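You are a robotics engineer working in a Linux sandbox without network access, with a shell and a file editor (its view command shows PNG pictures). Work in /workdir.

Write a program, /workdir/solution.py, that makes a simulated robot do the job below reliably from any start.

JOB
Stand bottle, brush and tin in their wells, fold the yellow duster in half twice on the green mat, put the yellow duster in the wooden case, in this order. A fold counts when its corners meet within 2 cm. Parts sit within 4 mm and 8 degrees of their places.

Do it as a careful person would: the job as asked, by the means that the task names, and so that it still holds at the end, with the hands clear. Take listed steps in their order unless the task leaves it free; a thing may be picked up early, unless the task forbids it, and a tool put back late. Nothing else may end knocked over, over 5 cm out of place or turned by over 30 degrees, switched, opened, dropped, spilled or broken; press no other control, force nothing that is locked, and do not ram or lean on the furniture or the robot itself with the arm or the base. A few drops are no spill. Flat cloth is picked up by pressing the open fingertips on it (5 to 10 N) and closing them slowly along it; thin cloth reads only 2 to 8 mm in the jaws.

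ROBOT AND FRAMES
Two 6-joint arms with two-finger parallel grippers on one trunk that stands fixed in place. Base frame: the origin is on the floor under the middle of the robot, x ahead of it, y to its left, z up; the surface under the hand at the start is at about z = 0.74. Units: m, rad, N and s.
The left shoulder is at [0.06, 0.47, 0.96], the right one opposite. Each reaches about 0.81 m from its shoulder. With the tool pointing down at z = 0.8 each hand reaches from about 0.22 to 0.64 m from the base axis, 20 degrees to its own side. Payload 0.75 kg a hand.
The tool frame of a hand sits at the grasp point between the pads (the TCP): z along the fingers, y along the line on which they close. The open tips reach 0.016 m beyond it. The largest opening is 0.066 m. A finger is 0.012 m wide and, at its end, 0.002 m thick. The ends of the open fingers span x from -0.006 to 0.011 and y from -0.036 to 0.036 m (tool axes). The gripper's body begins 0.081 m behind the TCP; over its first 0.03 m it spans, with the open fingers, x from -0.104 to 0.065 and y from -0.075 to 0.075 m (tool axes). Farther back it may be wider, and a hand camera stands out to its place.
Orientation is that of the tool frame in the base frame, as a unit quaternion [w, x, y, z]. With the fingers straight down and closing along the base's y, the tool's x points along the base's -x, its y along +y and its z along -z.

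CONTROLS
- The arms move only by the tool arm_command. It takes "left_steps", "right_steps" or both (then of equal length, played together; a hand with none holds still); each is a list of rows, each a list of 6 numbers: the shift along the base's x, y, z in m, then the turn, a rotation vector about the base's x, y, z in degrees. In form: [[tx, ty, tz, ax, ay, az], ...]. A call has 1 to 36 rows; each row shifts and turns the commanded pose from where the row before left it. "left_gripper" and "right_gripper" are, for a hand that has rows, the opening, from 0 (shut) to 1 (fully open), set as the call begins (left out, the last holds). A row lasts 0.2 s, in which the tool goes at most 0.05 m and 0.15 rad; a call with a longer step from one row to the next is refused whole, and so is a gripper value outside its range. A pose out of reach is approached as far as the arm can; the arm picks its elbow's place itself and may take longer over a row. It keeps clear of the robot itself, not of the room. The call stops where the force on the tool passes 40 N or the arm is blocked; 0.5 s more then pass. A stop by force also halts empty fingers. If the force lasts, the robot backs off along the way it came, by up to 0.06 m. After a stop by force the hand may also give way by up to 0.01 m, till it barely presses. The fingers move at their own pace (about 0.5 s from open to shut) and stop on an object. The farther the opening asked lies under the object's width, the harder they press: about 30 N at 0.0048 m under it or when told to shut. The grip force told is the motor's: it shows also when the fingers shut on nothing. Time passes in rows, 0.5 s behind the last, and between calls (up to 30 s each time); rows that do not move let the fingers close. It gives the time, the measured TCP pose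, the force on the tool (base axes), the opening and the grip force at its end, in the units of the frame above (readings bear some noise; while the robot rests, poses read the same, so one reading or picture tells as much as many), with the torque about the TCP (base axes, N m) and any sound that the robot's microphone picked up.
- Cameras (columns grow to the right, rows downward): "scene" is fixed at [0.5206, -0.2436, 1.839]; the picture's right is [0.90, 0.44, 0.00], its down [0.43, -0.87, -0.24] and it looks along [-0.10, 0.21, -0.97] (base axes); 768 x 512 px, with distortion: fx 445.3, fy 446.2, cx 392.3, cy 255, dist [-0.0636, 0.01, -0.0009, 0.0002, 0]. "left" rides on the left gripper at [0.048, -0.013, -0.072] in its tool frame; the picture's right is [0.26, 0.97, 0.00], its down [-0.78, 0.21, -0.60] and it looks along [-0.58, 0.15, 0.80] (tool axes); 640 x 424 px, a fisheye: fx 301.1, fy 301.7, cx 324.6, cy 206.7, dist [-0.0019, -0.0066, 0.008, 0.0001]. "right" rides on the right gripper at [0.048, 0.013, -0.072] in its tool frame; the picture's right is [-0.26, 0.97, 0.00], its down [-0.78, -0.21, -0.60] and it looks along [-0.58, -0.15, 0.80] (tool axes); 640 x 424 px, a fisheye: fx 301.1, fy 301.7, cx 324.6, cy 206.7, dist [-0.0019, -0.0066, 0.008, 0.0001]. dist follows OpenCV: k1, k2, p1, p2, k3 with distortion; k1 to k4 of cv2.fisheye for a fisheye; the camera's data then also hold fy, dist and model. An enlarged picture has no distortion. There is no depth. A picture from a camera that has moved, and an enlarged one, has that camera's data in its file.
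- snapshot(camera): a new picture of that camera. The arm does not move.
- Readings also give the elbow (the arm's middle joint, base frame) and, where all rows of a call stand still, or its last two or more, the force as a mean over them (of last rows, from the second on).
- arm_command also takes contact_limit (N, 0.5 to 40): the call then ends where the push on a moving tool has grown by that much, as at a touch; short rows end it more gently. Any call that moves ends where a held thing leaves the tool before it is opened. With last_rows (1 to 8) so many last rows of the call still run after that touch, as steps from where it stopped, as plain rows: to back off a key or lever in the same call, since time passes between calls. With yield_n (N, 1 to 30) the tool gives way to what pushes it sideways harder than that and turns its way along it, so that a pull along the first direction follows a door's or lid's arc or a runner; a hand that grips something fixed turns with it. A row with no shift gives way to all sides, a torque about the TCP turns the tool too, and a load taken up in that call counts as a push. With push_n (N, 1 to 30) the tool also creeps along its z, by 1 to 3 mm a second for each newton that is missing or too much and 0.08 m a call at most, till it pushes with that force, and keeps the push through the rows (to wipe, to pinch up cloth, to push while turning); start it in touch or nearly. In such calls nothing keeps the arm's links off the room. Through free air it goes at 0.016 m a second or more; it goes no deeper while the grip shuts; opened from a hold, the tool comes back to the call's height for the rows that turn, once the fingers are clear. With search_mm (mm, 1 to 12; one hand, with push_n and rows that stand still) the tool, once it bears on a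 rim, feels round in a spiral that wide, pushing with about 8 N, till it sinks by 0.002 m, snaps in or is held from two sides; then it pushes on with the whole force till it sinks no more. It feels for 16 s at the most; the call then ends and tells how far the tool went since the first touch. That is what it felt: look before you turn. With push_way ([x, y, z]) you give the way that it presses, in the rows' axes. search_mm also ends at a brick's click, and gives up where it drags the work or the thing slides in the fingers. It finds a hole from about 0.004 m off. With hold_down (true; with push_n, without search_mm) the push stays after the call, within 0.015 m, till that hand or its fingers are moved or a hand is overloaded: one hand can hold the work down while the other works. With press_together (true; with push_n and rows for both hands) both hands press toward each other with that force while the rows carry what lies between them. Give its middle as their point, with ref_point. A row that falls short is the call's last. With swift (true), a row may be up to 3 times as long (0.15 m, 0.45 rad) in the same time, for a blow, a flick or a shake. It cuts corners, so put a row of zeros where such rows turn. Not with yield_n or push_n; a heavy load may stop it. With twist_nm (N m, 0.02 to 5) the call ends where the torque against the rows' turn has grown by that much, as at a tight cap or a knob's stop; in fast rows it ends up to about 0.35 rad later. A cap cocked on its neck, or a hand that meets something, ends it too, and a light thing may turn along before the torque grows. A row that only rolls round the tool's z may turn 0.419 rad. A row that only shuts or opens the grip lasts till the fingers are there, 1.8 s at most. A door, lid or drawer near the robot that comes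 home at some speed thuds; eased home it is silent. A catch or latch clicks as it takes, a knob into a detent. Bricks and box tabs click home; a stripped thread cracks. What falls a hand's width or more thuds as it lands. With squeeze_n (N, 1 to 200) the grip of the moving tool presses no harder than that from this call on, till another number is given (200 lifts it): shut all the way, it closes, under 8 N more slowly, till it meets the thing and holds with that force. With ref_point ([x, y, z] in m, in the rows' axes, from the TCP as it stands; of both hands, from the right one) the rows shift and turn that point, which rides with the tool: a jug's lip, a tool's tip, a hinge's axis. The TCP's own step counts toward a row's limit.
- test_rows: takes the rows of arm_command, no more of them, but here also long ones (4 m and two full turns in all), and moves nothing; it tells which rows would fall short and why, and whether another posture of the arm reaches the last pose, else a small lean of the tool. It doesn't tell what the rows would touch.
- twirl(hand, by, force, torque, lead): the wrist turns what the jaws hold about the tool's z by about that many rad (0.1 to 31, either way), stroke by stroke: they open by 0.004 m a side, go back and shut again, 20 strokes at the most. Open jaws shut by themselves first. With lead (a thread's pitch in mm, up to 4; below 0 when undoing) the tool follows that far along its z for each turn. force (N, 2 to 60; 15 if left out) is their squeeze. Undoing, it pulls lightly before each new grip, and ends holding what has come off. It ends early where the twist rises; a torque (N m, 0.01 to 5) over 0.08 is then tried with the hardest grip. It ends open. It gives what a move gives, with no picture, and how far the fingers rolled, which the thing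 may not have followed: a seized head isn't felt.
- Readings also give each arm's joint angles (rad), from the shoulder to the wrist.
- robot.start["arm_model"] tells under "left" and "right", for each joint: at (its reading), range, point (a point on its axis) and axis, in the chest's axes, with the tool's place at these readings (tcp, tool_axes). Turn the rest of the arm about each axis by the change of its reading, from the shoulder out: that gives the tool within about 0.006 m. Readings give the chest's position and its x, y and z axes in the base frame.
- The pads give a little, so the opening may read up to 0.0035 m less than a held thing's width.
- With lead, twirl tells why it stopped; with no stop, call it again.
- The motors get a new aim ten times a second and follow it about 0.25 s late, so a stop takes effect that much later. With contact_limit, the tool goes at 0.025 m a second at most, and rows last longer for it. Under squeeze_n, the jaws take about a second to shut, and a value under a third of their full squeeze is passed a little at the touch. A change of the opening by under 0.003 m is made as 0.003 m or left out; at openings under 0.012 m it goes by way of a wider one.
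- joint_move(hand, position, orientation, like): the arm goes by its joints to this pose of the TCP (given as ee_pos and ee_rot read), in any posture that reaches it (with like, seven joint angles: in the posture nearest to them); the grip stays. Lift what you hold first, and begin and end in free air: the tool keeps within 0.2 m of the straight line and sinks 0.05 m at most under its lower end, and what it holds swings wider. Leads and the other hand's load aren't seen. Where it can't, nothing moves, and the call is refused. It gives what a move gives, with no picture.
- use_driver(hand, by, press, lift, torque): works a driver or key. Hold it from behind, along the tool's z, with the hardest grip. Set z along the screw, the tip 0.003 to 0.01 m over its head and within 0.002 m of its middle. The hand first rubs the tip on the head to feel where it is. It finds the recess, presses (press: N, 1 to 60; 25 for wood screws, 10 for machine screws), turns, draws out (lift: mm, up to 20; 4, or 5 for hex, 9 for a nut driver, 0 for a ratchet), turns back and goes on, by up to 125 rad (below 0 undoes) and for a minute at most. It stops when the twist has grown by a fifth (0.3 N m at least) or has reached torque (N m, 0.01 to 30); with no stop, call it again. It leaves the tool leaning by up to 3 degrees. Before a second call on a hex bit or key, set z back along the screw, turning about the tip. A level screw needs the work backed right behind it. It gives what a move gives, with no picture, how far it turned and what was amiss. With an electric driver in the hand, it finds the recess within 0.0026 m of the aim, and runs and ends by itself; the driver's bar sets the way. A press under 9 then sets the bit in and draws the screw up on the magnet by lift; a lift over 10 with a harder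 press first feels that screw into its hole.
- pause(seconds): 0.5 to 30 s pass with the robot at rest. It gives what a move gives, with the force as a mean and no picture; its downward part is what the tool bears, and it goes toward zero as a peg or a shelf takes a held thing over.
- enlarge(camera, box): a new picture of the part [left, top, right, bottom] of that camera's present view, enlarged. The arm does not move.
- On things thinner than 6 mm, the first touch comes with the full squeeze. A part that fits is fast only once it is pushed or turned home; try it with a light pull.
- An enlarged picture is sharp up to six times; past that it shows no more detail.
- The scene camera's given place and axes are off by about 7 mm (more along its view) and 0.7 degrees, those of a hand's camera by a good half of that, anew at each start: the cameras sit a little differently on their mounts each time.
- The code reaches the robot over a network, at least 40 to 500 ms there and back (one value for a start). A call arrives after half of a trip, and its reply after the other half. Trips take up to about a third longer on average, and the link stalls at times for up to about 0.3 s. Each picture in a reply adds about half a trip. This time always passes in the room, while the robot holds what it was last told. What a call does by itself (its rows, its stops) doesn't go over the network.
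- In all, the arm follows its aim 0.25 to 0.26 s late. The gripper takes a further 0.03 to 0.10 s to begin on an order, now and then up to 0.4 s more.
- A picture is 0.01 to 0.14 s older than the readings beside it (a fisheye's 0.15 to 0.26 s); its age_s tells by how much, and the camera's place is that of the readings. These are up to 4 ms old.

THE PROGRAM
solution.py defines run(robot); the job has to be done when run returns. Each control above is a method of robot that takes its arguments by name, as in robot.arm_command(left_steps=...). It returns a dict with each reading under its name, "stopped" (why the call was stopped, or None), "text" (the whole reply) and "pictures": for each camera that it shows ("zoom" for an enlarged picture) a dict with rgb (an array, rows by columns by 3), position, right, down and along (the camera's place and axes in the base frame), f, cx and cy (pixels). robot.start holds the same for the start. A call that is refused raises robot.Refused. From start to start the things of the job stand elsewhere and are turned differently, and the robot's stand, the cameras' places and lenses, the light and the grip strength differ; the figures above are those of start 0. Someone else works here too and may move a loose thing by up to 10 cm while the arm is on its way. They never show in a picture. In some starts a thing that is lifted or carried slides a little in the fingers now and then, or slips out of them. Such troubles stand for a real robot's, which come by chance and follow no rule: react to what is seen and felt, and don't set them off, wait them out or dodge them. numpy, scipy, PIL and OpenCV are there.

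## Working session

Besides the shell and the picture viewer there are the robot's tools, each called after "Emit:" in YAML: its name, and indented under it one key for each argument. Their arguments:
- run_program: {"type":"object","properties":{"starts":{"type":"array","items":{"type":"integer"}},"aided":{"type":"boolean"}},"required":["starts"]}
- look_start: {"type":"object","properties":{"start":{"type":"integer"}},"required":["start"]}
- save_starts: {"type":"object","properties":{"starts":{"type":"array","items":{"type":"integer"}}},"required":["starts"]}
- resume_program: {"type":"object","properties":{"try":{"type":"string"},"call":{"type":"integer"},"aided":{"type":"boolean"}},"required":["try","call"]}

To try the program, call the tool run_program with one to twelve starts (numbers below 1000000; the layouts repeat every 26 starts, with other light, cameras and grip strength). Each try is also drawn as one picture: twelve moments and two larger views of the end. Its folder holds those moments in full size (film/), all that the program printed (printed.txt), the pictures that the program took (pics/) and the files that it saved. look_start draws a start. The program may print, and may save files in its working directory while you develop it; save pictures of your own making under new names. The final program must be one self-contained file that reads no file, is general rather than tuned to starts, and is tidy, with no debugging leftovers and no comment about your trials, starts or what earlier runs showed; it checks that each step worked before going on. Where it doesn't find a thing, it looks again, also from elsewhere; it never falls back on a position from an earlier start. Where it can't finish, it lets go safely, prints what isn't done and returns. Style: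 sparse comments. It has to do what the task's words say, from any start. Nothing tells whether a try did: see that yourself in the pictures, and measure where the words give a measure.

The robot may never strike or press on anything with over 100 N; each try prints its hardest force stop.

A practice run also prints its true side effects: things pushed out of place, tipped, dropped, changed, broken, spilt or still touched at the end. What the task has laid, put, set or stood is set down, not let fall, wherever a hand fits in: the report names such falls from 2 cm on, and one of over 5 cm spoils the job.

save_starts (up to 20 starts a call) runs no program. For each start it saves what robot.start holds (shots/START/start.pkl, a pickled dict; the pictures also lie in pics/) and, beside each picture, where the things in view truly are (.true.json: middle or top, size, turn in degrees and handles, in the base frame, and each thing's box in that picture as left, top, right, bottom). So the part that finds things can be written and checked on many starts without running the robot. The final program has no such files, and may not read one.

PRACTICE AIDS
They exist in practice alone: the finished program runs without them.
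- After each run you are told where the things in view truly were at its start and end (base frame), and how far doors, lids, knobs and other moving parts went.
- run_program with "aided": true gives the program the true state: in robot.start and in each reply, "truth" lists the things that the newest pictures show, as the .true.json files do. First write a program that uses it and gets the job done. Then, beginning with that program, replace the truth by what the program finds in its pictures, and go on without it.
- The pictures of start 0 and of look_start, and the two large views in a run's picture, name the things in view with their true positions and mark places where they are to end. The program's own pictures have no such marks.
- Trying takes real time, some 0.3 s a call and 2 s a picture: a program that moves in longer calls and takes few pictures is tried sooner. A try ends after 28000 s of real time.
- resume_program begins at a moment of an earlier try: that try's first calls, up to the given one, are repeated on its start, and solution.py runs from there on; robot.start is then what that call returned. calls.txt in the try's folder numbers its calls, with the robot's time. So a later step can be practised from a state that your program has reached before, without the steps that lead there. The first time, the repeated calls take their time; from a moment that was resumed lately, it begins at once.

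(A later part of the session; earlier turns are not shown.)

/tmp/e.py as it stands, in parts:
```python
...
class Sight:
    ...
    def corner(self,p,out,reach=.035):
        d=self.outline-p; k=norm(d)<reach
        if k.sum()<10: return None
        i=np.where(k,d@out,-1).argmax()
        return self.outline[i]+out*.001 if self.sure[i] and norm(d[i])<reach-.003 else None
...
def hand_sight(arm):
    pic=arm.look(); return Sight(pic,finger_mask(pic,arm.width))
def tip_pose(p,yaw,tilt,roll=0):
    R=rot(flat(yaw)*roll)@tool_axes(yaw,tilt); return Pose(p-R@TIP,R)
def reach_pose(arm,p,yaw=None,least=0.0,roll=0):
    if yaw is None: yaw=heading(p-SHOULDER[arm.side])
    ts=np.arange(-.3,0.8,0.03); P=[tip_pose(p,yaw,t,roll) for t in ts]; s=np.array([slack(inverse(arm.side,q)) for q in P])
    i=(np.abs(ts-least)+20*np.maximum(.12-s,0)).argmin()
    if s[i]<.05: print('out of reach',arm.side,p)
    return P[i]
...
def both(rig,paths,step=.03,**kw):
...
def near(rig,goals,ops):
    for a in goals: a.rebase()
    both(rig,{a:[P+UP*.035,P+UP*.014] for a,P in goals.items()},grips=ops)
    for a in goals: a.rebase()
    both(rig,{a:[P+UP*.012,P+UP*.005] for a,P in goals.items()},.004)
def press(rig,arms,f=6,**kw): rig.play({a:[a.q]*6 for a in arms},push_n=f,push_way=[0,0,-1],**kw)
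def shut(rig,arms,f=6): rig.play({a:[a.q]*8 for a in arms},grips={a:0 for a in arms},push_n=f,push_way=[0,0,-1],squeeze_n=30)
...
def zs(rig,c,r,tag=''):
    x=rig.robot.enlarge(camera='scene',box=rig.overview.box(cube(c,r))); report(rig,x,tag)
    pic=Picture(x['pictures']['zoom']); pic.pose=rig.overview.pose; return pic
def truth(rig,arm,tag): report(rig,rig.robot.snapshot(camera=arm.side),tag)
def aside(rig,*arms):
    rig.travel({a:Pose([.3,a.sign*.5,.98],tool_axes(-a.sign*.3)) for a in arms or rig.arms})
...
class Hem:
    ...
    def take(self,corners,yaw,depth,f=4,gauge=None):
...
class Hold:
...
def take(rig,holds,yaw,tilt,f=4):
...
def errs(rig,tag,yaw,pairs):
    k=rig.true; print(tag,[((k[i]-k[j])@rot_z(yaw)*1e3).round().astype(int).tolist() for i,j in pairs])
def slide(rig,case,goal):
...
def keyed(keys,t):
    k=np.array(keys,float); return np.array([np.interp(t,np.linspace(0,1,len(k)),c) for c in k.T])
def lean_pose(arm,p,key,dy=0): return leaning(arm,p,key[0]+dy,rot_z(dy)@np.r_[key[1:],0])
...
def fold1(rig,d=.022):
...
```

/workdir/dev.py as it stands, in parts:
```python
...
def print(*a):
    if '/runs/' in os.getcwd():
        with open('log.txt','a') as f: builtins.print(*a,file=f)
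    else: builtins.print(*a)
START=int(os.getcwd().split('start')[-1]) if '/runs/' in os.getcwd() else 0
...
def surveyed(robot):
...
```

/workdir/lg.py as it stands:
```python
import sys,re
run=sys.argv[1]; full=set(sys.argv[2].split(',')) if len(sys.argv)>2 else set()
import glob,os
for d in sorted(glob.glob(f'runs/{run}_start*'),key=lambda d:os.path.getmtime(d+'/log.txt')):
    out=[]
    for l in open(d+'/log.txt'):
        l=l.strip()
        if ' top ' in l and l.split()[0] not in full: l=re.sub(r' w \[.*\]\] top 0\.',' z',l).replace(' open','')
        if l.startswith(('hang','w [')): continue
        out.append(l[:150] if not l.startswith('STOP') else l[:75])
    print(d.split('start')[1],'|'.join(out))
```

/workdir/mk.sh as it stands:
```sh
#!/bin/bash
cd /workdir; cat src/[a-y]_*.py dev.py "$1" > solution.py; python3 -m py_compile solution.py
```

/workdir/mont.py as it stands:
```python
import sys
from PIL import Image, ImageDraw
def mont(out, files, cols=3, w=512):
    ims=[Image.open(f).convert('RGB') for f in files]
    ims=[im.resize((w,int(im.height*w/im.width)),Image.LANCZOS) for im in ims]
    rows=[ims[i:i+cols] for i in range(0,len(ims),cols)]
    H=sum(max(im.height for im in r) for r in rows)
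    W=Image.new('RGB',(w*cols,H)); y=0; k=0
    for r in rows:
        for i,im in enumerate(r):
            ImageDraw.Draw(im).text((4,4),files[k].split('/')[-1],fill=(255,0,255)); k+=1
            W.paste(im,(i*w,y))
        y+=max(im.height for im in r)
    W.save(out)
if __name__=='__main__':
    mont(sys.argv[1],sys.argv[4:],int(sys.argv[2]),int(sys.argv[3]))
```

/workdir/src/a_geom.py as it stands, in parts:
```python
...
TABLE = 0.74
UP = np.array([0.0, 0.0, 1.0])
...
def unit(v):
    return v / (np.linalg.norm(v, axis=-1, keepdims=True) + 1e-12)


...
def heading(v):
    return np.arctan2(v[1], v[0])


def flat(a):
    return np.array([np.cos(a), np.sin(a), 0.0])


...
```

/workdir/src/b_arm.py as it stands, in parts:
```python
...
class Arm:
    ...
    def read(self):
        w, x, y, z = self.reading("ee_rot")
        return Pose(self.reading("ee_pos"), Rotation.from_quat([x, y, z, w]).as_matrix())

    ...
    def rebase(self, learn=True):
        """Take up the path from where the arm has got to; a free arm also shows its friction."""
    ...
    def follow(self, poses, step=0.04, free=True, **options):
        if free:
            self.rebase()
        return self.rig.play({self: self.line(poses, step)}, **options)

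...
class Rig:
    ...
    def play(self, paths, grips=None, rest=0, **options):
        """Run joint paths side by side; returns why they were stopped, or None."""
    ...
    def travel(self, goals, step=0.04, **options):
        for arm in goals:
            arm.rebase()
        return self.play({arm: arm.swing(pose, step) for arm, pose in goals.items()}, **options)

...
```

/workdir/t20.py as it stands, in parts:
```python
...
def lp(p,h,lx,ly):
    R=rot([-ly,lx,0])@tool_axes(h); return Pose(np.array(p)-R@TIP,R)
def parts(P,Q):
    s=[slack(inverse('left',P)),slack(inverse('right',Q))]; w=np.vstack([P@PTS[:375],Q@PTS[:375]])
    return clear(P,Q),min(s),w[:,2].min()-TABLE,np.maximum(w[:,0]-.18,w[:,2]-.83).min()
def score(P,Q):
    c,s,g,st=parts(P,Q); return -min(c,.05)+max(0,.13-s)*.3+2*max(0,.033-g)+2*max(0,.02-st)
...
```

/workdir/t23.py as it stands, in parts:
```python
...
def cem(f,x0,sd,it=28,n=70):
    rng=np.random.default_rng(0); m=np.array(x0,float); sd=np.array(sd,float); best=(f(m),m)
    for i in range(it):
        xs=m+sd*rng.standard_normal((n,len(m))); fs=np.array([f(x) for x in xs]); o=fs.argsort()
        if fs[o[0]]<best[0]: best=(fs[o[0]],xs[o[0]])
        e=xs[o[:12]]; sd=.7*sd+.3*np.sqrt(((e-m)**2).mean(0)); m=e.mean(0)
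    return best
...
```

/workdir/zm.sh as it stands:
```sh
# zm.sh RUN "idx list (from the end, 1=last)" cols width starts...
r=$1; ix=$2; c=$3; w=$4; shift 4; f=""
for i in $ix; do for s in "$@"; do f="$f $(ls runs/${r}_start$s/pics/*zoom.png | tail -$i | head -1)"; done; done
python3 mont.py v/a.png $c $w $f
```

View /workdir/v/a.png

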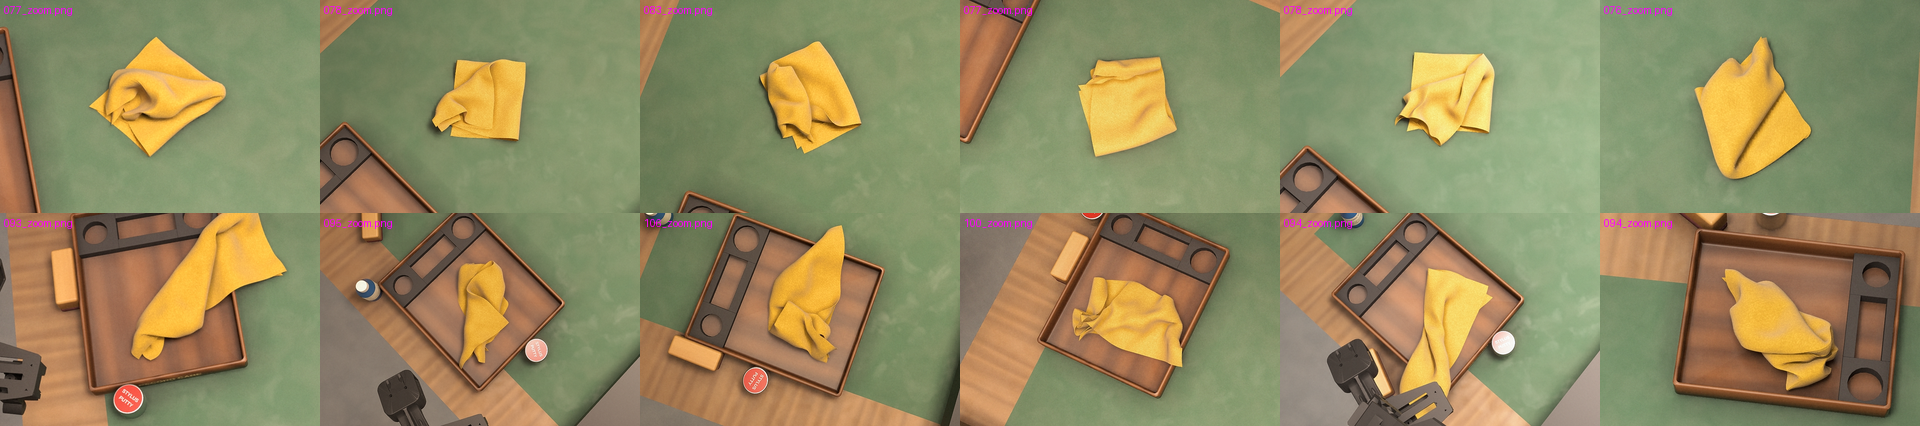

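```bash
cd /workdir && python3 lg.py 020 | sed 's/.*FOLD1/FOLD1/' | cut -c1-420; bash zm.sh 020 "2" 8 240 2 3 8 10 13 22 28 34; cp v/a.png v/b.png; python3 mont.py v/a.png 4 480 $(for s in 8 10; do ls runs/022_start$s/pics/*left.png | tail -3 | head -2; done); python3 -c "
import cv2,numpy as np
a,b=cv2.imread('v/a.png'),cv2.imread('v/b.png'); cv2.imwrite('v/a.png',np.vstack([b,a]))"
```

```text
FOLD1 z768 0.53 AD 10 BC 13 max 286|e1 [[4, 8, 3], [10, 8, 2]]|draped z902 0.24 AD 22 BC 52 max 149|out of reach left [ 0.341 -0.251  0.84 ] -0.04|out of reach left [ 0.364 -0.18   0.785] 0.09|out of reach left [ 0.374 -0.154  0.765] 0.1|down z802 0.28 AD 31 BC 54 max 54|out of reach left [ 0.375 -0.154  0.758] 0.08|out of reach left [ 0.375 -0.154  0.746] 0.06|FOLD2 z785 0.29 AD 19 BC 54 max 54|e2 [[-17, -15, 15], [
FOLD1 z789 0.24 AD 65 BC 148 max 149|e1 [[46, 46, 3], [33, 144, 0]]|unseen left|STOP stopped in row 16 (left hand): the held thing left the tool; the comma|draped z91 0.17 AD 155 BC 130 max 164|out of reach left [ 0.353 -0.261  0.84 ] -0.13|out of reach left [ 0.377 -0.189  0.785] 0.04|out of reach left [ 0.382 -0.169  0.765] 0.05|down z793 0.23 AD 83 BC 138 max 138|out of reach left [ 0.379 -0.166  0.758] 0.05|out o
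FOLD1 z765 0.5 AD 41 BC 21 max 277|e1 [[-34, -21, 8], [21, -1, 1]]|draped z892 0.32 AD 115 BC 56 max 184|down z793 0.3 AD 94 BC 57 max 102|FOLD2 z77 0.31 AD 93 BC 61 max 103|e2 [[-33, 21, 0], [11, 102, -3], [-42, 43, -5]]|unseen left|w 0.0029|out of reach left [ 0.473 -0.153  0.94 ] -0.3|CASE z777 0.26 AD 121 BC 69 max 121
FOLD1 z76 0.52 AD 32 BC 6 max 289|e1 [[-26, -16, 10], [6, 0, 1]]|draped z896 0.25 AD 6 BC 59 max 165|out of reach left [ 0.362 -0.221  0.84 ] 0.06|down z788 0.23 AD 6 BC 60 max 60|out of reach left [ 0.384 -0.13   0.746] 0.11|FOLD2 z784 0.24 AD 26 BC 57 max 57|e2 [[-38, 16, 3], [-12, 18, 2], [-51, 23, -9]]|w 0.0029|out of reach left [ 0.473 -0.153  0.94 ] -0.3|CASE z784 0.28 AD 46 BC 181 max 181
FOLD1 z758 0.53 AD 5 BC 10 max 289|e1 [[-4, -3, 0], [6, 8, 1]]|draped z908 0.19 AD 17 BC 42 max 159|out of reach left [ 0.324 -0.253  0.84 ] -0.02|out of reach left [ 0.347 -0.182  0.785] 0.1|out of reach left [ 0.359 -0.161  0.765] 0.1|down z798 0.28 AD 18 BC 48 max 48|out of reach left [ 0.359 -0.16   0.758] 0.09|out of reach left [ 0.359 -0.16   0.746] 0.06|FOLD2 z775 0.28 AD 31 BC 55 max 55|e2 [[1, 7, -4], [2, 37
FOLD1 z756 0.53 AD 5 BC 10 max 286|e1 [[0, 4, 3], [9, 4, 1]]|unseen left|draped z897 0.19 AD 1 BC 52 max 155|down z779 0.22 AD 2 BC 39 max 39|FOLD2 z776 0.24 AD 7 BC 33 max 33|e2 [[-18, 16, -2], [-12, 17, -6], [-31, 11, -6]]|unseen left|w 0.0036|out of reach left [ 0.473 -0.153  0.94 ] -0.3|CASE z774 0.23 AD 7 BC 51 max 55
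FOLD1 z772 0.51 AD 10 BC 6 max 272|e1 [[-7, -4, 6], [2, 5, 2]]|STOP stopped in row 4 (right hand): the held thing left the tool; the comma|draped z893 0.26 AD 5 BC 53 max 170|down z784 0.27 AD 4 BC 53 max 53|FOLD2 z776 0.27 AD 24 BC 54 max 54|e2 [[-27, 16, 4], [-8, 31, 4], [-43, 32, -7]]|w 0.0032|out of reach left [ 0.473 -0.153  0.94 ] -0.3|CASE z78 0.21 AD 28 BC 11 max 38
FOLD1 z76 0.52 AD 21 BC 8 max 288|e1 [[-19, -5, 5], [-8, 2, 2]]|draped z892 0.3 AD 10 BC 56 max 197|down z791 0.28 AD 9 BC 61 max 61|FOLD2 z778 0.29 AD 26 BC 61 max 61|e2 [[-9, 15, 13], [12, 26, 1], [-38, 48, -6]]|w 0.0032|out of reach left [ 0.473 -0.153  0.94 ] -0.3|CASE z787 0.24 AD 29 BC 119 max 119
```

View /workdir/v/a.png

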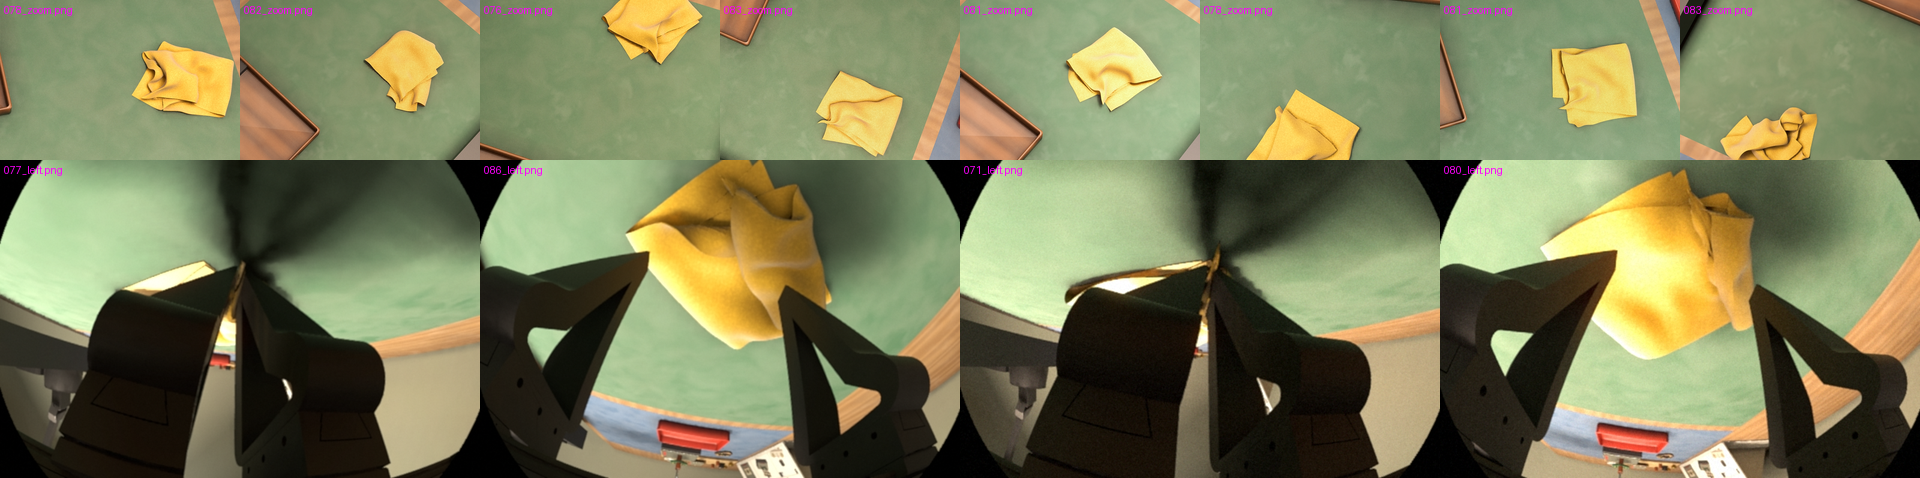

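```bash
cd /workdir && python3 - <<'E'
import re,numpy as np
y=np.radians(-108); R=np.array([[np.cos(y),-np.sin(y),0],[np.sin(y),np.cos(y),0],[0,0,1]]); o=np.array([420,-25,740])
for s in (2,3,8,10,13,22,28):
    L=open(f'runs/020_start{s}/log.txt').read().split('FOLD1')[1].split('\n')
    for l in L:
        if l.startswith(('hang','draped','down')):
            k=np.array(eval(re.search(r'\[\[.*\]\]',l).group(0))); print(s,l[:4],((k-o)@R).round().astype(int).tolist())
        if l.startswith('FOLD2'): break
E
python3 mont.py v/a.png 6 320 $(for s in 2 13 22; do ls runs/020_start$s/pics/*zoom.png | tail -3 | head -1;  ls runs/020_start$s/pics/*right.png | tail -1; done) $(ls runs/020_start13/film/* | sed -n '7,12p')
```

```text
2 hang [[-45, -60, 285], [-12, -56, 41], [-44, -10, 16], [-41, -56, 280]]
2 drap [[140, -50, 133], [111, -21, 9], [62, 12, 1], [145, -48, 129]]
2 down [[97, -16, 12], [119, -24, 8], [66, 1, 1], [101, -14, 8]]
3 hang [[-31, -62, 287], [18, -32, 36], [9, -40, 28], [-31, -63, 286]]
3 drap [[156, -57, 144], [97, -74, 20], [78, -25, 14], [157, -58, 143]]
3 down [[98, -55, 14], [107, -73, 17], [77, -49, 12], [99, -55, 12]]
8 hang [[-40, -53, 301], [-35, -38, 57], [-37, -22, 26], [-41, -44, 286]]
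8 drap [[146, -55, 154], [144, -52, 10], [116, -22, 1], [147, -44, 141]]
8 down [[136, -41, 26], [144, -52, 10], [117, -14, 1], [140, -27, 16]]
10 hang [[-20, -56, 317], [-12, -93, 83], [-14, -96, 64], [-16, -54, 314]]
10 drap [[168, -59, 139], [115, -94, 11], [71, -66, 1], [172, -57, 137]]
10 down [[91, -85, 30], [115, -94, 11], [71, -66, 1], [93, -83, 27]]
13 hang [[-30, -61, 291], [1, -14, 31], [-14, 34, 24], [-27, -55, 283]]
13 drap [[158, -61, 144], [62, -69, 7], [26, -26, 1], [162, -55, 138]]
13 down [[54, -51, 31], [69, -73, 6], [30, -27, 1], [57, -45, 24]]
22 hang [[-23, -36, 324], [9, -39, 63], [-26, -44, 57], [-37, -35, 306]]
22 drap [[164, -38, 138], [149, -1, 1], [105, -30, 1], [153, -34, 119]]
22 down [[135, -15, 38], [148, -1, 1], [100, -25, 1], [124, -9, 10]]
28 hang [[-30, -59, 285], [7, -11, 45], [6, -23, 36], [-50, 55, 262]]
28 drap [[161, -57, 128], [77, -49, 6], [38, -9, 1], [140, 48, 86]]
28 down [[68, -28, 46], [78, -49, 6], [40, -7, 1], [96, 51, 4]]
```

View /workdir/v/a.png

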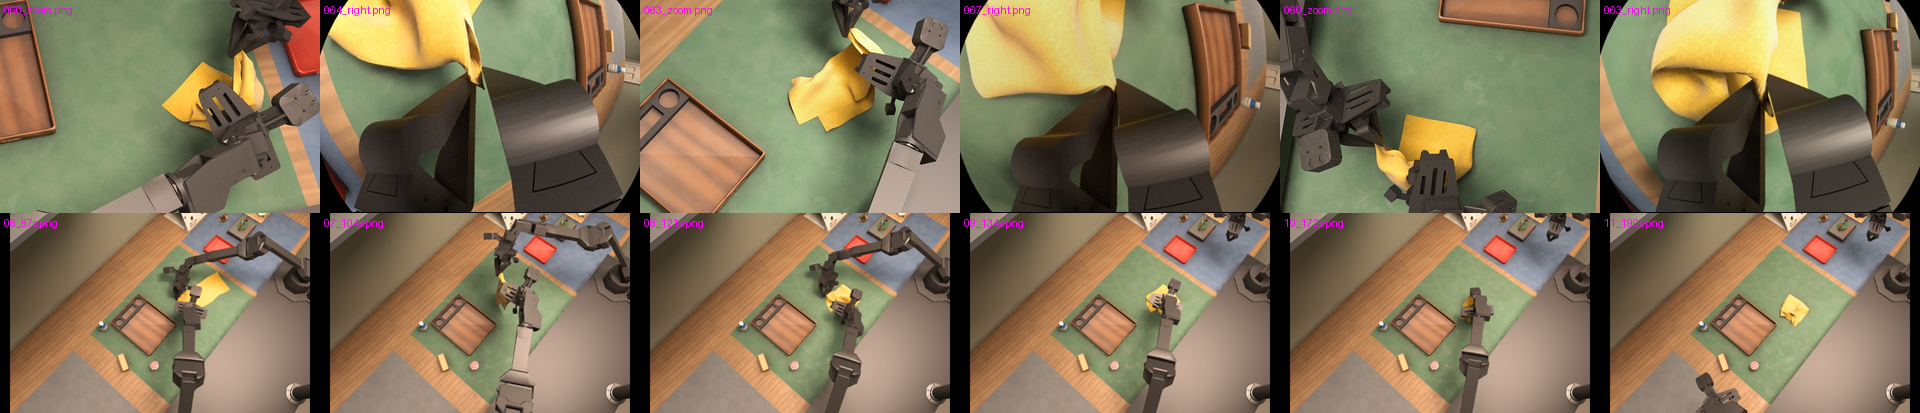

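```bash
cd /workdir && cat > t24.py <<'E'
exec(open('t23.py').read().split('def case')[0])
def case(tag,h1,r0,r1):
    va=-np.pi/4; v=flat(va); s=flat(va+np.pi/2); S0=np.array([.28,-.065,TABLE]); i=.013
    a=S0+(s+v)*i; b=S0+s*(.289-i)+v*i; w=v*(.126-2*i)
    def poses(x):
        L=[np.r_[0,x[1:3]],np.r_[h1/2,x[3:5]],np.r_[h1,x[5:7]]]
        R=[np.r_[r0,-flat(r0)[:2]*x[0]],np.r_[(r0+r1)/2,x[7:9]],np.r_[r1,x[9:11]]]
        P=[a+UP*.01,(a+b)/2+UP*.115,b+UP*.012]; out=[]
        for k,t in ((0,0),(0,.5),(1,0),(1,.5),(1,1)):
            mix=lambda Z:Z[k]*(1-t)+Z[k+1]*t
            out.append((lp(mix(P),*mix(L)),lp(mix(P)+w-UP*.01*(k+t==0),*mix(R))))
        return out,L,R
    def f(x):
        o,L,R=poses(x); sc=[score(p,q) for p,q in o]
        return np.mean(sc)+max(sc)+.004*sum((z[1:]**2).sum() for z in L+R)
    r=cem(f,[0,-.2,.4,-.2,.3,-.2,.3,0,-.4,-.3,-.4],[.25]*11,20,60)
    o,L,R=poses(r[1]); print(tag,round(r[0],3),'L',np.round(L,2).tolist(),'R',np.round(R,2).tolist(),'\n',np.round([parts(p,q) for p,q in o],3).T[:3].tolist())
h=float(sys.argv[1])
for r0,r1 in ((-1.57,-1.2),(1.57,.5),(.78,.5)): case(f'{h} {r0}',h,r0,r1)
E
(timeout 550 python3 t24.py 0 > /tmp/o0 & timeout 550 python3 t24.py 1.4 > /tmp/o1; wait); cat /tmp/o0 /tmp/o1
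```

```text
0.0 -1.57 -0.07 L [[0.0, -0.33, 0.4], [0.0, -0.05, 0.6], [0.0, 0.02, 0.72]] R [[-1.57, 0.0, -0.46], [-1.38, 0.17, -0.77], [-1.2, -0.46, -0.51]] 
 [[0.046, 0.059, 0.067, 0.067, 0.051], [0.128, 0.127, 0.369, 0.356, 0.086], [0.039, 0.077, 0.105, 0.073, 0.032]]
0.0 1.57 -0.063 L [[0.0, -0.29, 0.37], [0.0, 0.1, 0.47], [0.0, -0.06, 0.73]] R [[1.57, -0.0, -0.48], [1.04, 0.3, -0.76], [0.5, -0.42, -0.61]] 
 [[0.03, 0.049, 0.058, 0.051, 0.051], [0.199, 0.334, 0.403, 0.302, 0.088], [0.045, 0.092, 0.123, 0.091, 0.031]]
0.0 0.78 -0.025 L [[0.0, -0.21, 0.43], [0.0, -0.42, 0.25], [0.0, -0.03, 0.72]] R [[0.78, 0.04, 0.04], [0.64, 0.63, -0.92], [0.5, -0.43, -0.62]] 
 [[-0.0, 0.05, 0.071, 0.063, 0.049], [0.14, 0.256, 0.141, 0.168, 0.096], [0.058, 0.105, 0.09, 0.075, 0.029]]
1.4 -1.57 -0.072 L [[0.0, -0.05, 0.49], [0.7, -0.14, 0.27], [1.4, -0.18, 0.56]] R [[-1.57, 0.0, -0.48], [-1.38, 0.24, -0.63], [-1.2, -0.49, -0.5]] 
 [[0.048, 0.05, 0.05, 0.049, 0.053], [0.189, 0.379, 0.438, 0.302, 0.096], [0.035, 0.084, 0.121, 0.085, 0.03]]
1.4 1.57 -0.061 L [[0.0, -0.29, 0.36], [0.7, -0.43, 0.3], [1.4, 0.02, 0.61]] R [[1.57, -0.0, -0.56], [1.04, 0.33, -0.68], [0.5, -0.43, -0.67]] 
 [[0.03, 0.055, 0.066, 0.047, 0.05], [0.204, 0.234, 0.285, 0.204, 0.107], [0.036, 0.092, 0.13, 0.092, 0.026]]
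1.4 0.78 -0.025 L [[0.0, -0.03, 0.57], [0.7, -0.62, 0.21], [1.4, 0.3, 0.45]] R [[0.78, -0.15, -0.15], [0.64, 0.25, -0.89], [0.5, -0.38, -0.64]] 
 [[0.002, 0.045, 0.068, 0.044, 0.043], [0.134, 0.161, 0.348, 0.314, 0.073], [0.05, 0.106, 0.108, 0.077, 0.032]]
```

```bash
cd /workdir && cat > e15.py <<'E'
def run(robot):
    rig,case=surveyed(robot); L,R=rig.arms; q=np.pi/4
    V=[2,8,10,3,13,22,28,34,36,29,39,48].index(START); anti=V%2; d=[.015,.021][V//2%2]; high=[.008,.03][V//4%2]; print('variant anti',anti,d,high)
    home=np.array([.46,.33,TABLE]); slide(rig,case,home); aside(rig)
    (S1,S0,F0,F1),T=fold1(rig); s=unit(S1-S0+F1-F0); v=np.cross(s,UP); dy=heading(v)+q
    KL=[(0,-.1,.47),(.7,-.14,.3),(1.4,-.18,.5)] if anti else [(0,-.25,.42),(0,-.05,.6),(0,0,.68)]
    KR=[(-1.57,0,-.47),(-1.38,.2,-.7),(-1.2,-.47,-.5)]
    h=Hold(L,S0,q,q,[0,0],d+.003); take(rig,[h],heading(v),.15); pl=h.corner+unit(s+v)*h.depth
    both(rig,{L:[lean_pose(L,pl+UP*.008,KL[0],dy)]},.008)
    g=unit(s-v); pr=F0+g*.017; P=tip_pose(pr,dy-2*q,-.42); rig.travel({R:P+UP*.05-g*.04},grips={R:.058}); R.follow([P+UP*.04],rest=1)
    k=hand_sight(R).corner(F0,-g,.045); print('F0 moved',None if k is None else k-F0); pr=(F0 if k is None else k)+g*.017
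    P=tip_pose(pr,dy-2*q,-.42); near(rig,{R:P},{}); press(rig,[R],5); shut(rig,[R],5)
    both(rig,{R:[lean_pose(R,pr+UP*.012,KR[0],dy)]},.008); print('w',L.width,R.width)
    out=unit(s-v); el=T([0,3])-out*.006; er=F1-unit(s+v)*.008
    def at(t,a,b): return a+(b-a)*(1-np.cos(t*np.pi))/2+UP*(.012+(high-.002)*t+.1*np.sin(t*np.pi))
    ts=np.linspace(0,1,9)[1:]; [a.rebase() for a in rig.arms]
    both(rig,{L:[lean_pose(L,at(t,pl,el),keyed(KL,t),dy) for t in ts],R:[lean_pose(R,at(t,pr,er),keyed(KR,t),dy) for t in ts]},.015)
    truth(rig,L,'held'); errs(rig,'e',heading(s),[(1,3),(2,3)])
    rig.play({a:[a.q]*4 for a in rig.arms},grips={L:.05,R:.04})
    both(rig,{L:[L.aim+out*.02+UP*.005,L.aim+out*.04+UP*.05],R:[R.aim+s*.015+UP*.005,R.aim+s*.02-Y*.02+UP*.05]},.01); aside(rig)
    zs(rig,S1-out*.09,[.11,.11,0],'FOLD2'); errs(rig,'e2',heading(s),[(0,3),(1,3),(2,3)])
    c=T([0,3]); hh=heading(-out); w=lambda p: reach_pose(L,p,hh+2*q,0)
    rig.travel({L:w(c-out*.075+UP*.06)},grips={L:.012}); L.follow([w(c-out*.075+UP*.012)],.015); L.follow([w(c-out*.06+UP*.009),w(c+out*.02+UP*.007),w(c+out*.03+UP*.05)],.008); aside(rig,L)
    zs(rig,S1-out*.09,[.11,.11,0],'WIPED'); errs(rig,'e3',heading(s),[(0,3),(1,3),(2,3)])
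E
cat cl2.py cl3.py cl4.py e15.py > /tmp/e.py && ./mk.sh /tmp/e.py
```

```text
(no output)
```

Emit:
run_program:
  starts: [2,8,10,3,13,22,28,34]
  aided: true

```text
start 2: the program ran to its end; ended at 119 s after 60 calls; force stops 0; side effects: none; picture: runs/023_start2/film.png
truly, at the start (base frame, m): fluid bottle middle [0.62, 0.411, 0.782], turned -1.0 degrees; record brush middle [0.516, 0.405, 0.759], turned -2.0 degrees; putty tin middle [0.314, 0.382, 0.757], turned -145.0 degrees; yellow duster middle [0.555, -0.097, 0.74], its own corners [[0.384, 0.004, 0.741], [0.474, -0.271, 0.741], [0.717, -0.196, 0.741], [0.627, 0.078, 0.743]], 100% lying open; green mat top [0.435, 0.07, 0.74], turned 90.0 degrees; wooden case top [0.496, 0.21, 0.745], turned -90.0 degrees
truly, at the end (base frame, m): fluid bottle middle [0.62, 0.411, 0.782], turned -1.0 degrees; record brush middle [0.493, 0.451, 0.759], turned 0.0 degrees; putty tin middle [0.308, 0.385, 0.757], turned -137.0 degrees; yellow duster middle [0.478, 0.154, 0.747], its own corners [[0.455, 0.22, 0.741], [0.544, 0.225, 0.754], [0.548, 0.225, 0.742], [0.452, 0.218, 0.741]], 29% lying open; green mat top [0.435, 0.07, 0.74], turned 90.0 degrees; wooden case top [0.429, 0.331, 0.745], turned -90.0 degrees; switch spacer middle [0.475, -0.568, 0.807], turned -90.0 degrees; switch spacer middle [0.475, -0.568, 0.783], turned -90.0 degrees; green wafer middle [0.475, -0.6, 0.795], turned -90.0 degrees; switch spacer middle [0.475, -0.632, 0.807], turned -90.0 degrees; switch spacer middle [0.475, -0.632, 0.783], turned -90.0 degrees; selector base middle [0.475, -0.6, 0.8], turned -90.0 degrees; scrap tray middle [0.49, -0.4, 0.752], turned -90.0 degrees; wooden case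 middle [0.458, 0.331, 0.755], turned -90.0 degrees; new wafer middle [0.45, -0.795, 0.765], turned -90.0 degrees; burnt wafer middle [0.61, -0.61, 0.743], turned -98.0 degrees

start 8: the program ran to its end; ended at 117 s after 60 calls; force stops 1, the hardest at 40 N; side effects: none; picture: runs/023_start8/film.png
truly, at the start (base frame, m): fluid bottle middle [0.702, 0.256, 0.782], turned 22.0 degrees; record brush middle [0.578, 0.409, 0.759], turned -168.0 degrees; putty tin middle [0.467, 0.426, 0.757], turned 88.0 degrees; yellow duster middle [0.501, -0.119, 0.74], its own corners [[0.337, -0.006, 0.741], [0.408, -0.287, 0.741], [0.655, -0.23, 0.741], [0.584, 0.051, 0.743]], 100% lying open; green mat top [0.435, 0.07, 0.74], turned 90.0 degrees; wooden case top [0.496, 0.21, 0.745], turned -90.0 degrees; wooden case middle [0.525, 0.21, 0.755], turned -90.0 degrees
truly, at the end (base frame, m): fluid bottle middle [0.702, 0.256, 0.782], turned 22.0 degrees; record brush middle [0.567, 0.439, 0.759], turned 178.0 degrees; putty tin middle [0.464, 0.447, 0.757], turned 76.0 degrees; yellow duster middle [0.539, 0.077, 0.745], its own corners [[0.549, 0.12, 0.741], [0.579, 0.191, 0.75], [0.573, 0.19, 0.753], [0.535, 0.11, 0.74]], 37% lying open; green mat top [0.435, 0.07, 0.74], turned 90.0 degrees; wooden case top [0.431, 0.323, 0.745], turned -92.0 degrees; selector base middle [0.475, -0.6, 0.8], turned -90.0 degrees; scrap tray middle [0.49, -0.4, 0.752], turned -90.0 degrees; wooden case middle [0.46, 0.322, 0.755], turned -92.0 degrees; new wafer middle [0.45, -0.795, 0.765], turned -90.0 degrees; scale plate middle [0.545, -0.795, 0.764], turned -90.0 degrees

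start 10: the program ran to its end; ended at 129 s after 60 calls; force stops 0; side effects: none; picture: runs/023_start10/film.png
truly, at the start (base frame, m): fluid bottle middle [0.644, 0.43, 0.782], turned 54.0 degrees; record brush middle [0.479, 0.422, 0.759], turned 15.0 degrees; putty tin middle [0.575, 0.385, 0.757], turned -39.0 degrees; yellow duster middle [0.55, -0.104, 0.74], its own corners [[0.44, 0.063, 0.741], [0.401, -0.224, 0.741], [0.651, -0.264, 0.741], [0.691, 0.022, 0.743]], 100% lying open; green mat top [0.435, 0.07, 0.74], turned 90.0 degrees; wooden case top [0.496, 0.21, 0.745], turned -90.0 degrees; wooden case middle [0.525, 0.21, 0.755], turned -90.0 degrees
truly, at the end (base frame, m): fluid bottle middle [0.644, 0.43, 0.782], turned 54.0 degrees; record brush middle [0.475, 0.439, 0.759], turned -1.0 degrees; putty tin middle [0.564, 0.442, 0.757], turned -90.0 degrees; yellow duster middle [0.492, 0.075, 0.746], its own corners [[0.492, 0.118, 0.741], [0.481, 0.157, 0.77], [0.467, 0.152, 0.758], [0.482, 0.11, 0.74]], 29% lying open; green mat top [0.435, 0.07, 0.74], turned 90.0 degrees; wooden case top [0.43, 0.32, 0.745], turned -91.0 degrees; switch spacer middle [0.475, -0.568, 0.807], turned -90.0 degrees; green wafer middle [0.475, -0.6, 0.795], turned -90.0 degrees; switch spacer middle [0.475, -0.568, 0.783], turned -90.0 degrees; switch spacer middle [0.475, -0.632, 0.807], turned -90.0 degrees; selector base middle [0.475, -0.6, 0.8], turned -90.0 degrees; scrap tray middle [0.49, -0.4, 0.752], turned -90.0 degrees; wooden case middle [0.459, 0.319, 0.755], turned -91.0 degrees; new wafer middle [0.45, -0.795, 0.765], turned -90.0 degrees; burnt wafer middle [0.61, -0.61, 0.743], turned -98.0 degrees; scale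 plate middle [0.545, -0.795, 0.764], turned -90.0 degrees

start 3: the program ran to its end; ended at 132 s after 60 calls; force stops 0; side effects: none; picture: runs/023_start3/film.png
truly, at the start (base frame, m): fluid bottle middle [0.598, 0.371, 0.782], turned 158.0 degrees; record brush middle [0.685, 0.352, 0.759], turned 141.0 degrees; putty tin middle [0.308, 0.308, 0.757], turned 151.0 degrees; yellow duster middle [0.498, -0.175, 0.74], its own corners [[0.372, -0.02, 0.741], [0.362, -0.309, 0.741], [0.615, -0.323, 0.741], [0.625, -0.035, 0.743]], 100% lying open; green mat top [0.435, 0.02, 0.74], turned 90.0 degrees; wooden case top [0.496, 0.16, 0.745], turned -90.0 degrees
truly, at the end (base frame, m): fluid bottle middle [0.586, 0.443, 0.782], turned 97.0 degrees; record brush middle [0.685, 0.352, 0.759], turned 141.0 degrees; putty tin middle [0.306, 0.309, 0.757], turned 153.0 degrees; yellow duster middle [0.511, 0.139, 0.747], its own corners [[0.514, 0.185, 0.741], [0.52, 0.208, 0.79], [0.476, 0.183, 0.756], [0.504, 0.18, 0.741]], 28% lying open; green mat top [0.435, 0.02, 0.74], turned 90.0 degrees; wooden case top [0.427, 0.323, 0.745], turned -90.0 degrees; switch spacer middle [0.475, -0.618, 0.807], turned -90.0 degrees; switch spacer middle [0.475, -0.618, 0.783], turned -90.0 degrees; green wafer middle [0.475, -0.65, 0.795], turned -90.0 degrees; scrap tray middle [0.49, -0.45, 0.752], turned -90.0 degrees; switch spacer middle [0.475, -0.682, 0.807], turned -90.0 degrees; selector base middle [0.475, -0.65, 0.8], turned -90.0 degrees; wooden case middle [0.456, 0.323, 0.755], turned -90.0 degrees; burnt wafer middle [0.61, -0.66, 0.743], turned -98.0 degrees; new wafer middle [0.45, -0.845, 0.765], turned -90.0 degrees

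start 13: the program ran to its end; ended at 147 s after 60 calls; force stops 1, the hardest at 40 N; side effects: none; picture: runs/023_start13/film.png
truly, at the start (base frame, m): fluid bottle middle [0.661, 0.303, 0.782], turned -94.0 degrees; record brush middle [0.467, 0.367, 0.759], turned -27.0 degrees; putty tin middle [0.346, 0.286, 0.757], turned -169.0 degrees; yellow duster middle [0.499, -0.167, 0.74], its own corners [[0.367, -0.018, 0.741], [0.369, -0.307, 0.741], [0.622, -0.31, 0.741], [0.62, -0.021, 0.743]], 100% lying open; green mat top [0.435, 0.02, 0.74], turned 90.0 degrees; wooden case top [0.496, 0.16, 0.745], turned -90.0 degrees; wooden case middle [0.525, 0.16, 0.755], turned -90.0 degrees
truly, at the end (base frame, m): fluid bottle middle [0.661, 0.303, 0.782], turned -94.0 degrees; record brush middle [0.436, 0.475, 0.759], turned -21.0 degrees; putty tin middle [0.308, 0.301, 0.757], turned -121.0 degrees; yellow duster middle [0.479, 0.082, 0.747], its own corners [[0.472, 0.129, 0.741], [0.457, 0.168, 0.76], [0.428, 0.114, 0.743], [0.458, 0.12, 0.74]], 27% lying open; green mat top [0.435, 0.02, 0.74], turned 90.0 degrees; wooden case top [0.429, 0.324, 0.745], turned -90.0 degrees; switch spacer middle [0.475, -0.618, 0.807], turned -90.0 degrees; switch spacer middle [0.475, -0.618, 0.783], turned -90.0 degrees; green wafer middle [0.475, -0.65, 0.795], turned -90.0 degrees; switch spacer middle [0.475, -0.682, 0.807], turned -90.0 degrees; scrap tray middle [0.49, -0.45, 0.752], turned -90.0 degrees; selector base middle [0.475, -0.65, 0.8], turned -90.0 degrees; wooden case middle [0.458, 0.324, 0.755], turned -90.0 degrees; burnt wafer middle [0.61, -0.66, 0.743], turned -98.0 degrees; new wafer middle [0.45, -0.845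, 0.765], turned -90.0 degrees

start 22: the program ran to its end; ended at 121 s after 60 calls; force stops 0; side effects: none; picture: runs/023_start22/film.png
truly, at the start (base frame, m): fluid bottle middle [0.701, 0.239, 0.782], turned -169.0 degrees; record brush middle [0.372, 0.361, 0.759], turned 133.0 degrees; putty tin middle [0.455, 0.34, 0.757], turned 44.0 degrees; yellow duster middle [0.549, -0.145, 0.74], its own corners [[0.435, 0.018, 0.741], [0.403, -0.27, 0.741], [0.655, -0.303, 0.741], [0.686, -0.015, 0.743]], 100% lying open; green mat top [0.435, 0.02, 0.74], turned 90.0 degrees; wooden case top [0.496, 0.16, 0.745], turned -90.0 degrees; wooden case middle [0.525, 0.16, 0.755], turned -90.0 degrees
truly, at the end (base frame, m): fluid bottle middle [0.701, 0.239, 0.782], turned -169.0 degrees; record brush middle [0.328, 0.466, 0.759], turned 145.0 degrees; putty tin middle [0.421, 0.474, 0.757], turned 15.0 degrees; yellow duster middle [0.519, 0.058, 0.746], its own corners [[0.499, 0.117, 0.741], [0.544, 0.176, 0.751], [0.494, 0.097, 0.751], [0.528, 0.101, 0.74]], 32% lying open; green mat top [0.435, 0.02, 0.74], turned 90.0 degrees; wooden case top [0.432, 0.325, 0.745], turned -91.0 degrees; green wafer middle [0.475, -0.65, 0.795], turned -90.0 degrees; scrap tray middle [0.49, -0.45, 0.752], turned -90.0 degrees; switch spacer middle [0.475, -0.682, 0.807], turned -90.0 degrees; selector base middle [0.475, -0.65, 0.8], turned -90.0 degrees; wooden case middle [0.461, 0.324, 0.755], turned -91.0 degrees; new wafer middle [0.45, -0.845, 0.765], turned -90.0 degrees

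start 28: the program ran to its end; ended at 124 s after 60 calls; force stops 0; side effects: none; picture: runs/023_start28/film.png
truly, at the start (base frame, m): fluid bottle middle [0.62, 0.411, 0.782], turned -1.0 degrees; record brush middle [0.516, 0.405, 0.759], turned -2.0 degrees; putty tin middle [0.314, 0.382, 0.757], turned -145.0 degrees; yellow duster middle [0.555, -0.097, 0.74], its own corners [[0.384, 0.004, 0.741], [0.474, -0.27, 0.741], [0.717, -0.196, 0.741], [0.627, 0.078, 0.743]], 100% lying open; green mat top [0.435, 0.07, 0.74], turned 90.0 degrees; wooden case top [0.496, 0.21, 0.745], turned -90.0 degrees; wooden case middle [0.525, 0.21, 0.755], turned -90.0 degrees
truly, at the end (base frame, m): fluid bottle middle [0.62, 0.411, 0.782], turned -1.0 degrees; record brush middle [0.494, 0.449, 0.759], turned 0.0 degrees; putty tin middle [0.306, 0.386, 0.757], turned -133.0 degrees; yellow duster middle [0.49, 0.147, 0.748], its own corners [[0.478, 0.194, 0.741], [0.466, 0.176, 0.772], [0.449, 0.158, 0.758], [0.473, 0.191, 0.74]], 26% lying open; green mat top [0.435, 0.07, 0.74], turned 90.0 degrees; wooden case top [0.427, 0.33, 0.745], turned -90.0 degrees; switch spacer middle [0.475, -0.568, 0.807], turned -90.0 degrees; green wafer middle [0.475, -0.6, 0.795], turned -90.0 degrees; switch spacer middle [0.475, -0.568, 0.783], turned -90.0 degrees; switch spacer middle [0.475, -0.632, 0.807], turned -90.0 degrees; switch spacer middle [0.475, -0.632, 0.783], turned -90.0 degrees; selector base middle [0.475, -0.6, 0.8], turned -90.0 degrees; scrap tray middle [0.49, -0.4, 0.752], turned -90.0 degrees; wooden case middle [0.456, 0.33, 0.755], turned -90.0 degrees; new wafer middle [0.45, -0.795, 0.765], turned -90.0 degrees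; burnt wafer middle [0.61, -0.61, 0.743], turned -98.0 degrees

start 34: the program ran to its end; ended at 127 s after 60 calls; force stops 0; side effects: none; picture: runs/023_start34/film.png
truly, at the start (base frame, m): fluid bottle middle [0.702, 0.256, 0.782], turned 22.0 degrees; record brush middle [0.578, 0.409, 0.759], turned -168.0 degrees; putty tin middle [0.467, 0.426, 0.757], turned 88.0 degrees; yellow duster middle [0.501, -0.119, 0.74], its own corners [[0.337, -0.006, 0.741], [0.408, -0.287, 0.741], [0.655, -0.23, 0.741], [0.584, 0.051, 0.743]], 100% lying open; green mat top [0.435, 0.07, 0.74], turned 90.0 degrees; wooden case top [0.496, 0.21, 0.745], turned -90.0 degrees; wooden case middle [0.525, 0.21, 0.755], turned -90.0 degrees
truly, at the end (base frame, m): fluid bottle middle [0.702, 0.256, 0.782], turned 22.0 degrees; record brush middle [0.566, 0.441, 0.759], turned 179.0 degrees; putty tin middle [0.464, 0.449, 0.757], turned 77.0 degrees; yellow duster middle [0.48, 0.084, 0.744], its own corners [[0.462, 0.124, 0.741], [0.481, 0.205, 0.747], [0.477, 0.202, 0.754], [0.453, 0.127, 0.74]], 37% lying open; green mat top [0.435, 0.07, 0.74], turned 90.0 degrees; wooden case top [0.434, 0.324, 0.745], turned -91.0 degrees; switch spacer middle [0.475, -0.568, 0.807], turned -90.0 degrees; green wafer middle [0.475, -0.6, 0.795], turned -90.0 degrees; selector base middle [0.475, -0.6, 0.8], turned -90.0 degrees; scrap tray middle [0.49, -0.4, 0.752], turned -90.0 degrees; wooden case middle [0.463, 0.324, 0.755], turned -91.0 degrees; new wafer middle [0.45, -0.795, 0.765], turned -90.0 degrees; burnt wafer middle [0.61, -0.61, 0.743], turned -98.0 degrees; scale plate middle [0.545, -0.795, 0.764], turned -90.0 degrees
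```

```bash
cd /workdir && python3 lg.py 023 | sed 's/|FOLD1[^|]*|e1[^|]*//; s/|F0 moved[^|]*//'; bash zm.sh 023 "2 1" 8 245 2 8 10 3 13 22 28 34
```

```text
8 variant anti 1 0.015 0.008|w 0.002 0.0017|held z77 0.26 AD 14 BC 12 max 40|e [[-6, -1, 20], [-12, -3, 30]]|FOLD2 z783 0.28 AD 16 BC 21 max 45|e2 [[16, -1, 1], [22, 10, 38], [10, -7, 43]]|WIPED z761 0.37 AD 17 BC 7 max 93|e3 [[17, 1, 1], [81, 44, 10], [75, 47, 13]]
34 variant anti 1 0.021 0.03|w 0.0025 0.0016|held z798 0.27 AD 17 BC 13 max 59|e [[4, -7, 45], [3, -9, 58]]|FOLD2 z771 0.36 AD 17 BC 4 max 84|e2 [[5, -17, -1], [76, 28, 9], [73, 26, 11]]|WIPED z764 0.37 AD 10 BC 9 max 83|e3 [[4, -9, 1], [77, 29, 7], [73, 31, 14]]
22 variant anti 1 0.015 0.03|w 0.0016 0.0019|held z785 0.25 AD 33 BC 3 max 58|e [[-14, 31, 44], [-17, 32, 45]]|FOLD2 z777 0.25 AD 33 BC 20 max 54|e2 [[-11, 31, 1], [-41, 17, 21], [-53, 9, 7]]|WIPED z778 0.32 AD 33 BC 93 max 93|e3 [[-11, 31, 1], [62, 46, 11], [-28, 19, 11]]
28 variant anti 0 0.021 0.03|w 0.003 0.0016|held z789 0.26 AD 6 BC 85 max 85|e [[13, 8, 49], [-57, -21, 10]]|FOLD2 z773 0.26 AD 6 BC 31 max 62|e2 [[0, -6, 1], [-32, -15, 27], [-57, -21, 9]]|WIPED z772 0.26 AD 6 BC 28 max 49|e3 [[6, -2, 1], [-16, -5, 32], [-41, -5, 18]]
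13 variant anti 0 0.015 0.03|w 0.0021 0.0017|held z812 0.24 AD 17 BC 14 max 64|e [[12, 0, 63], [0, 6, 58]]|FOLD2 z777 0.26 AD 17 BC 47 max 47|e2 [[16, -4, 0], [12, 32, 24], [-26, 16, 2]]|WIPED z772 0.27 AD 17 BC 64 max 64|e3 [[16, -4, 1], [34, 34, 20], [-25, 18, 3]]
10 variant anti 0 0.021 0.008|w 0.0026 0.0016|held z771 0.25 AD 12 BC 7 max 44|e [[-6, 18, 25], [-10, 24, 26]]|FOLD2 z767 0.26 AD 11 BC 10 max 36|e2 [[11, -1, 0], [-9, 19, 19], [-10, 26, 12]]|WIPED z774 0.29 AD 13 BC 19 max 56|e3 [[13, -1, 1], [32, 34, 30], [19, 41, 18]]
2 variant anti 0 0.015 0.008|w 0.0023 0.0013|out of reach right [0.543 0.071 0.758] 0.1|held z778 0.24 AD 2 BC 11 max 32|e [[2, -9, 28], [-4, 0, 32]]|FOLD2 z767 0.33 AD 2 BC 11 max 92|e2 [[1, -2, 0], [83, -17, 8], [89, -25, 2]]|WIPED z775 0.29 AD 4 BC 13 max 96|e3 [[3, -1, 0], [62, -68, 13], [65, -71, 1]]
3 variant anti 1 0.021 0.008|w 0.002 0.0017|held z775 0.25 AD 10 BC 9 max 44|e [[-12, 1, 28], [-17, -4, 34]]|FOLD2 z773 0.27 AD 11 BC 42 max 42|e2 [[10, -3, 0], [10, 30, 23], [-26, 12, 13]]|WIPED z79 0.28 AD 11 BC 61 max 61|e3 [[11, -2, 0], [30, 12, 49], [-20, 19, 15]]
```

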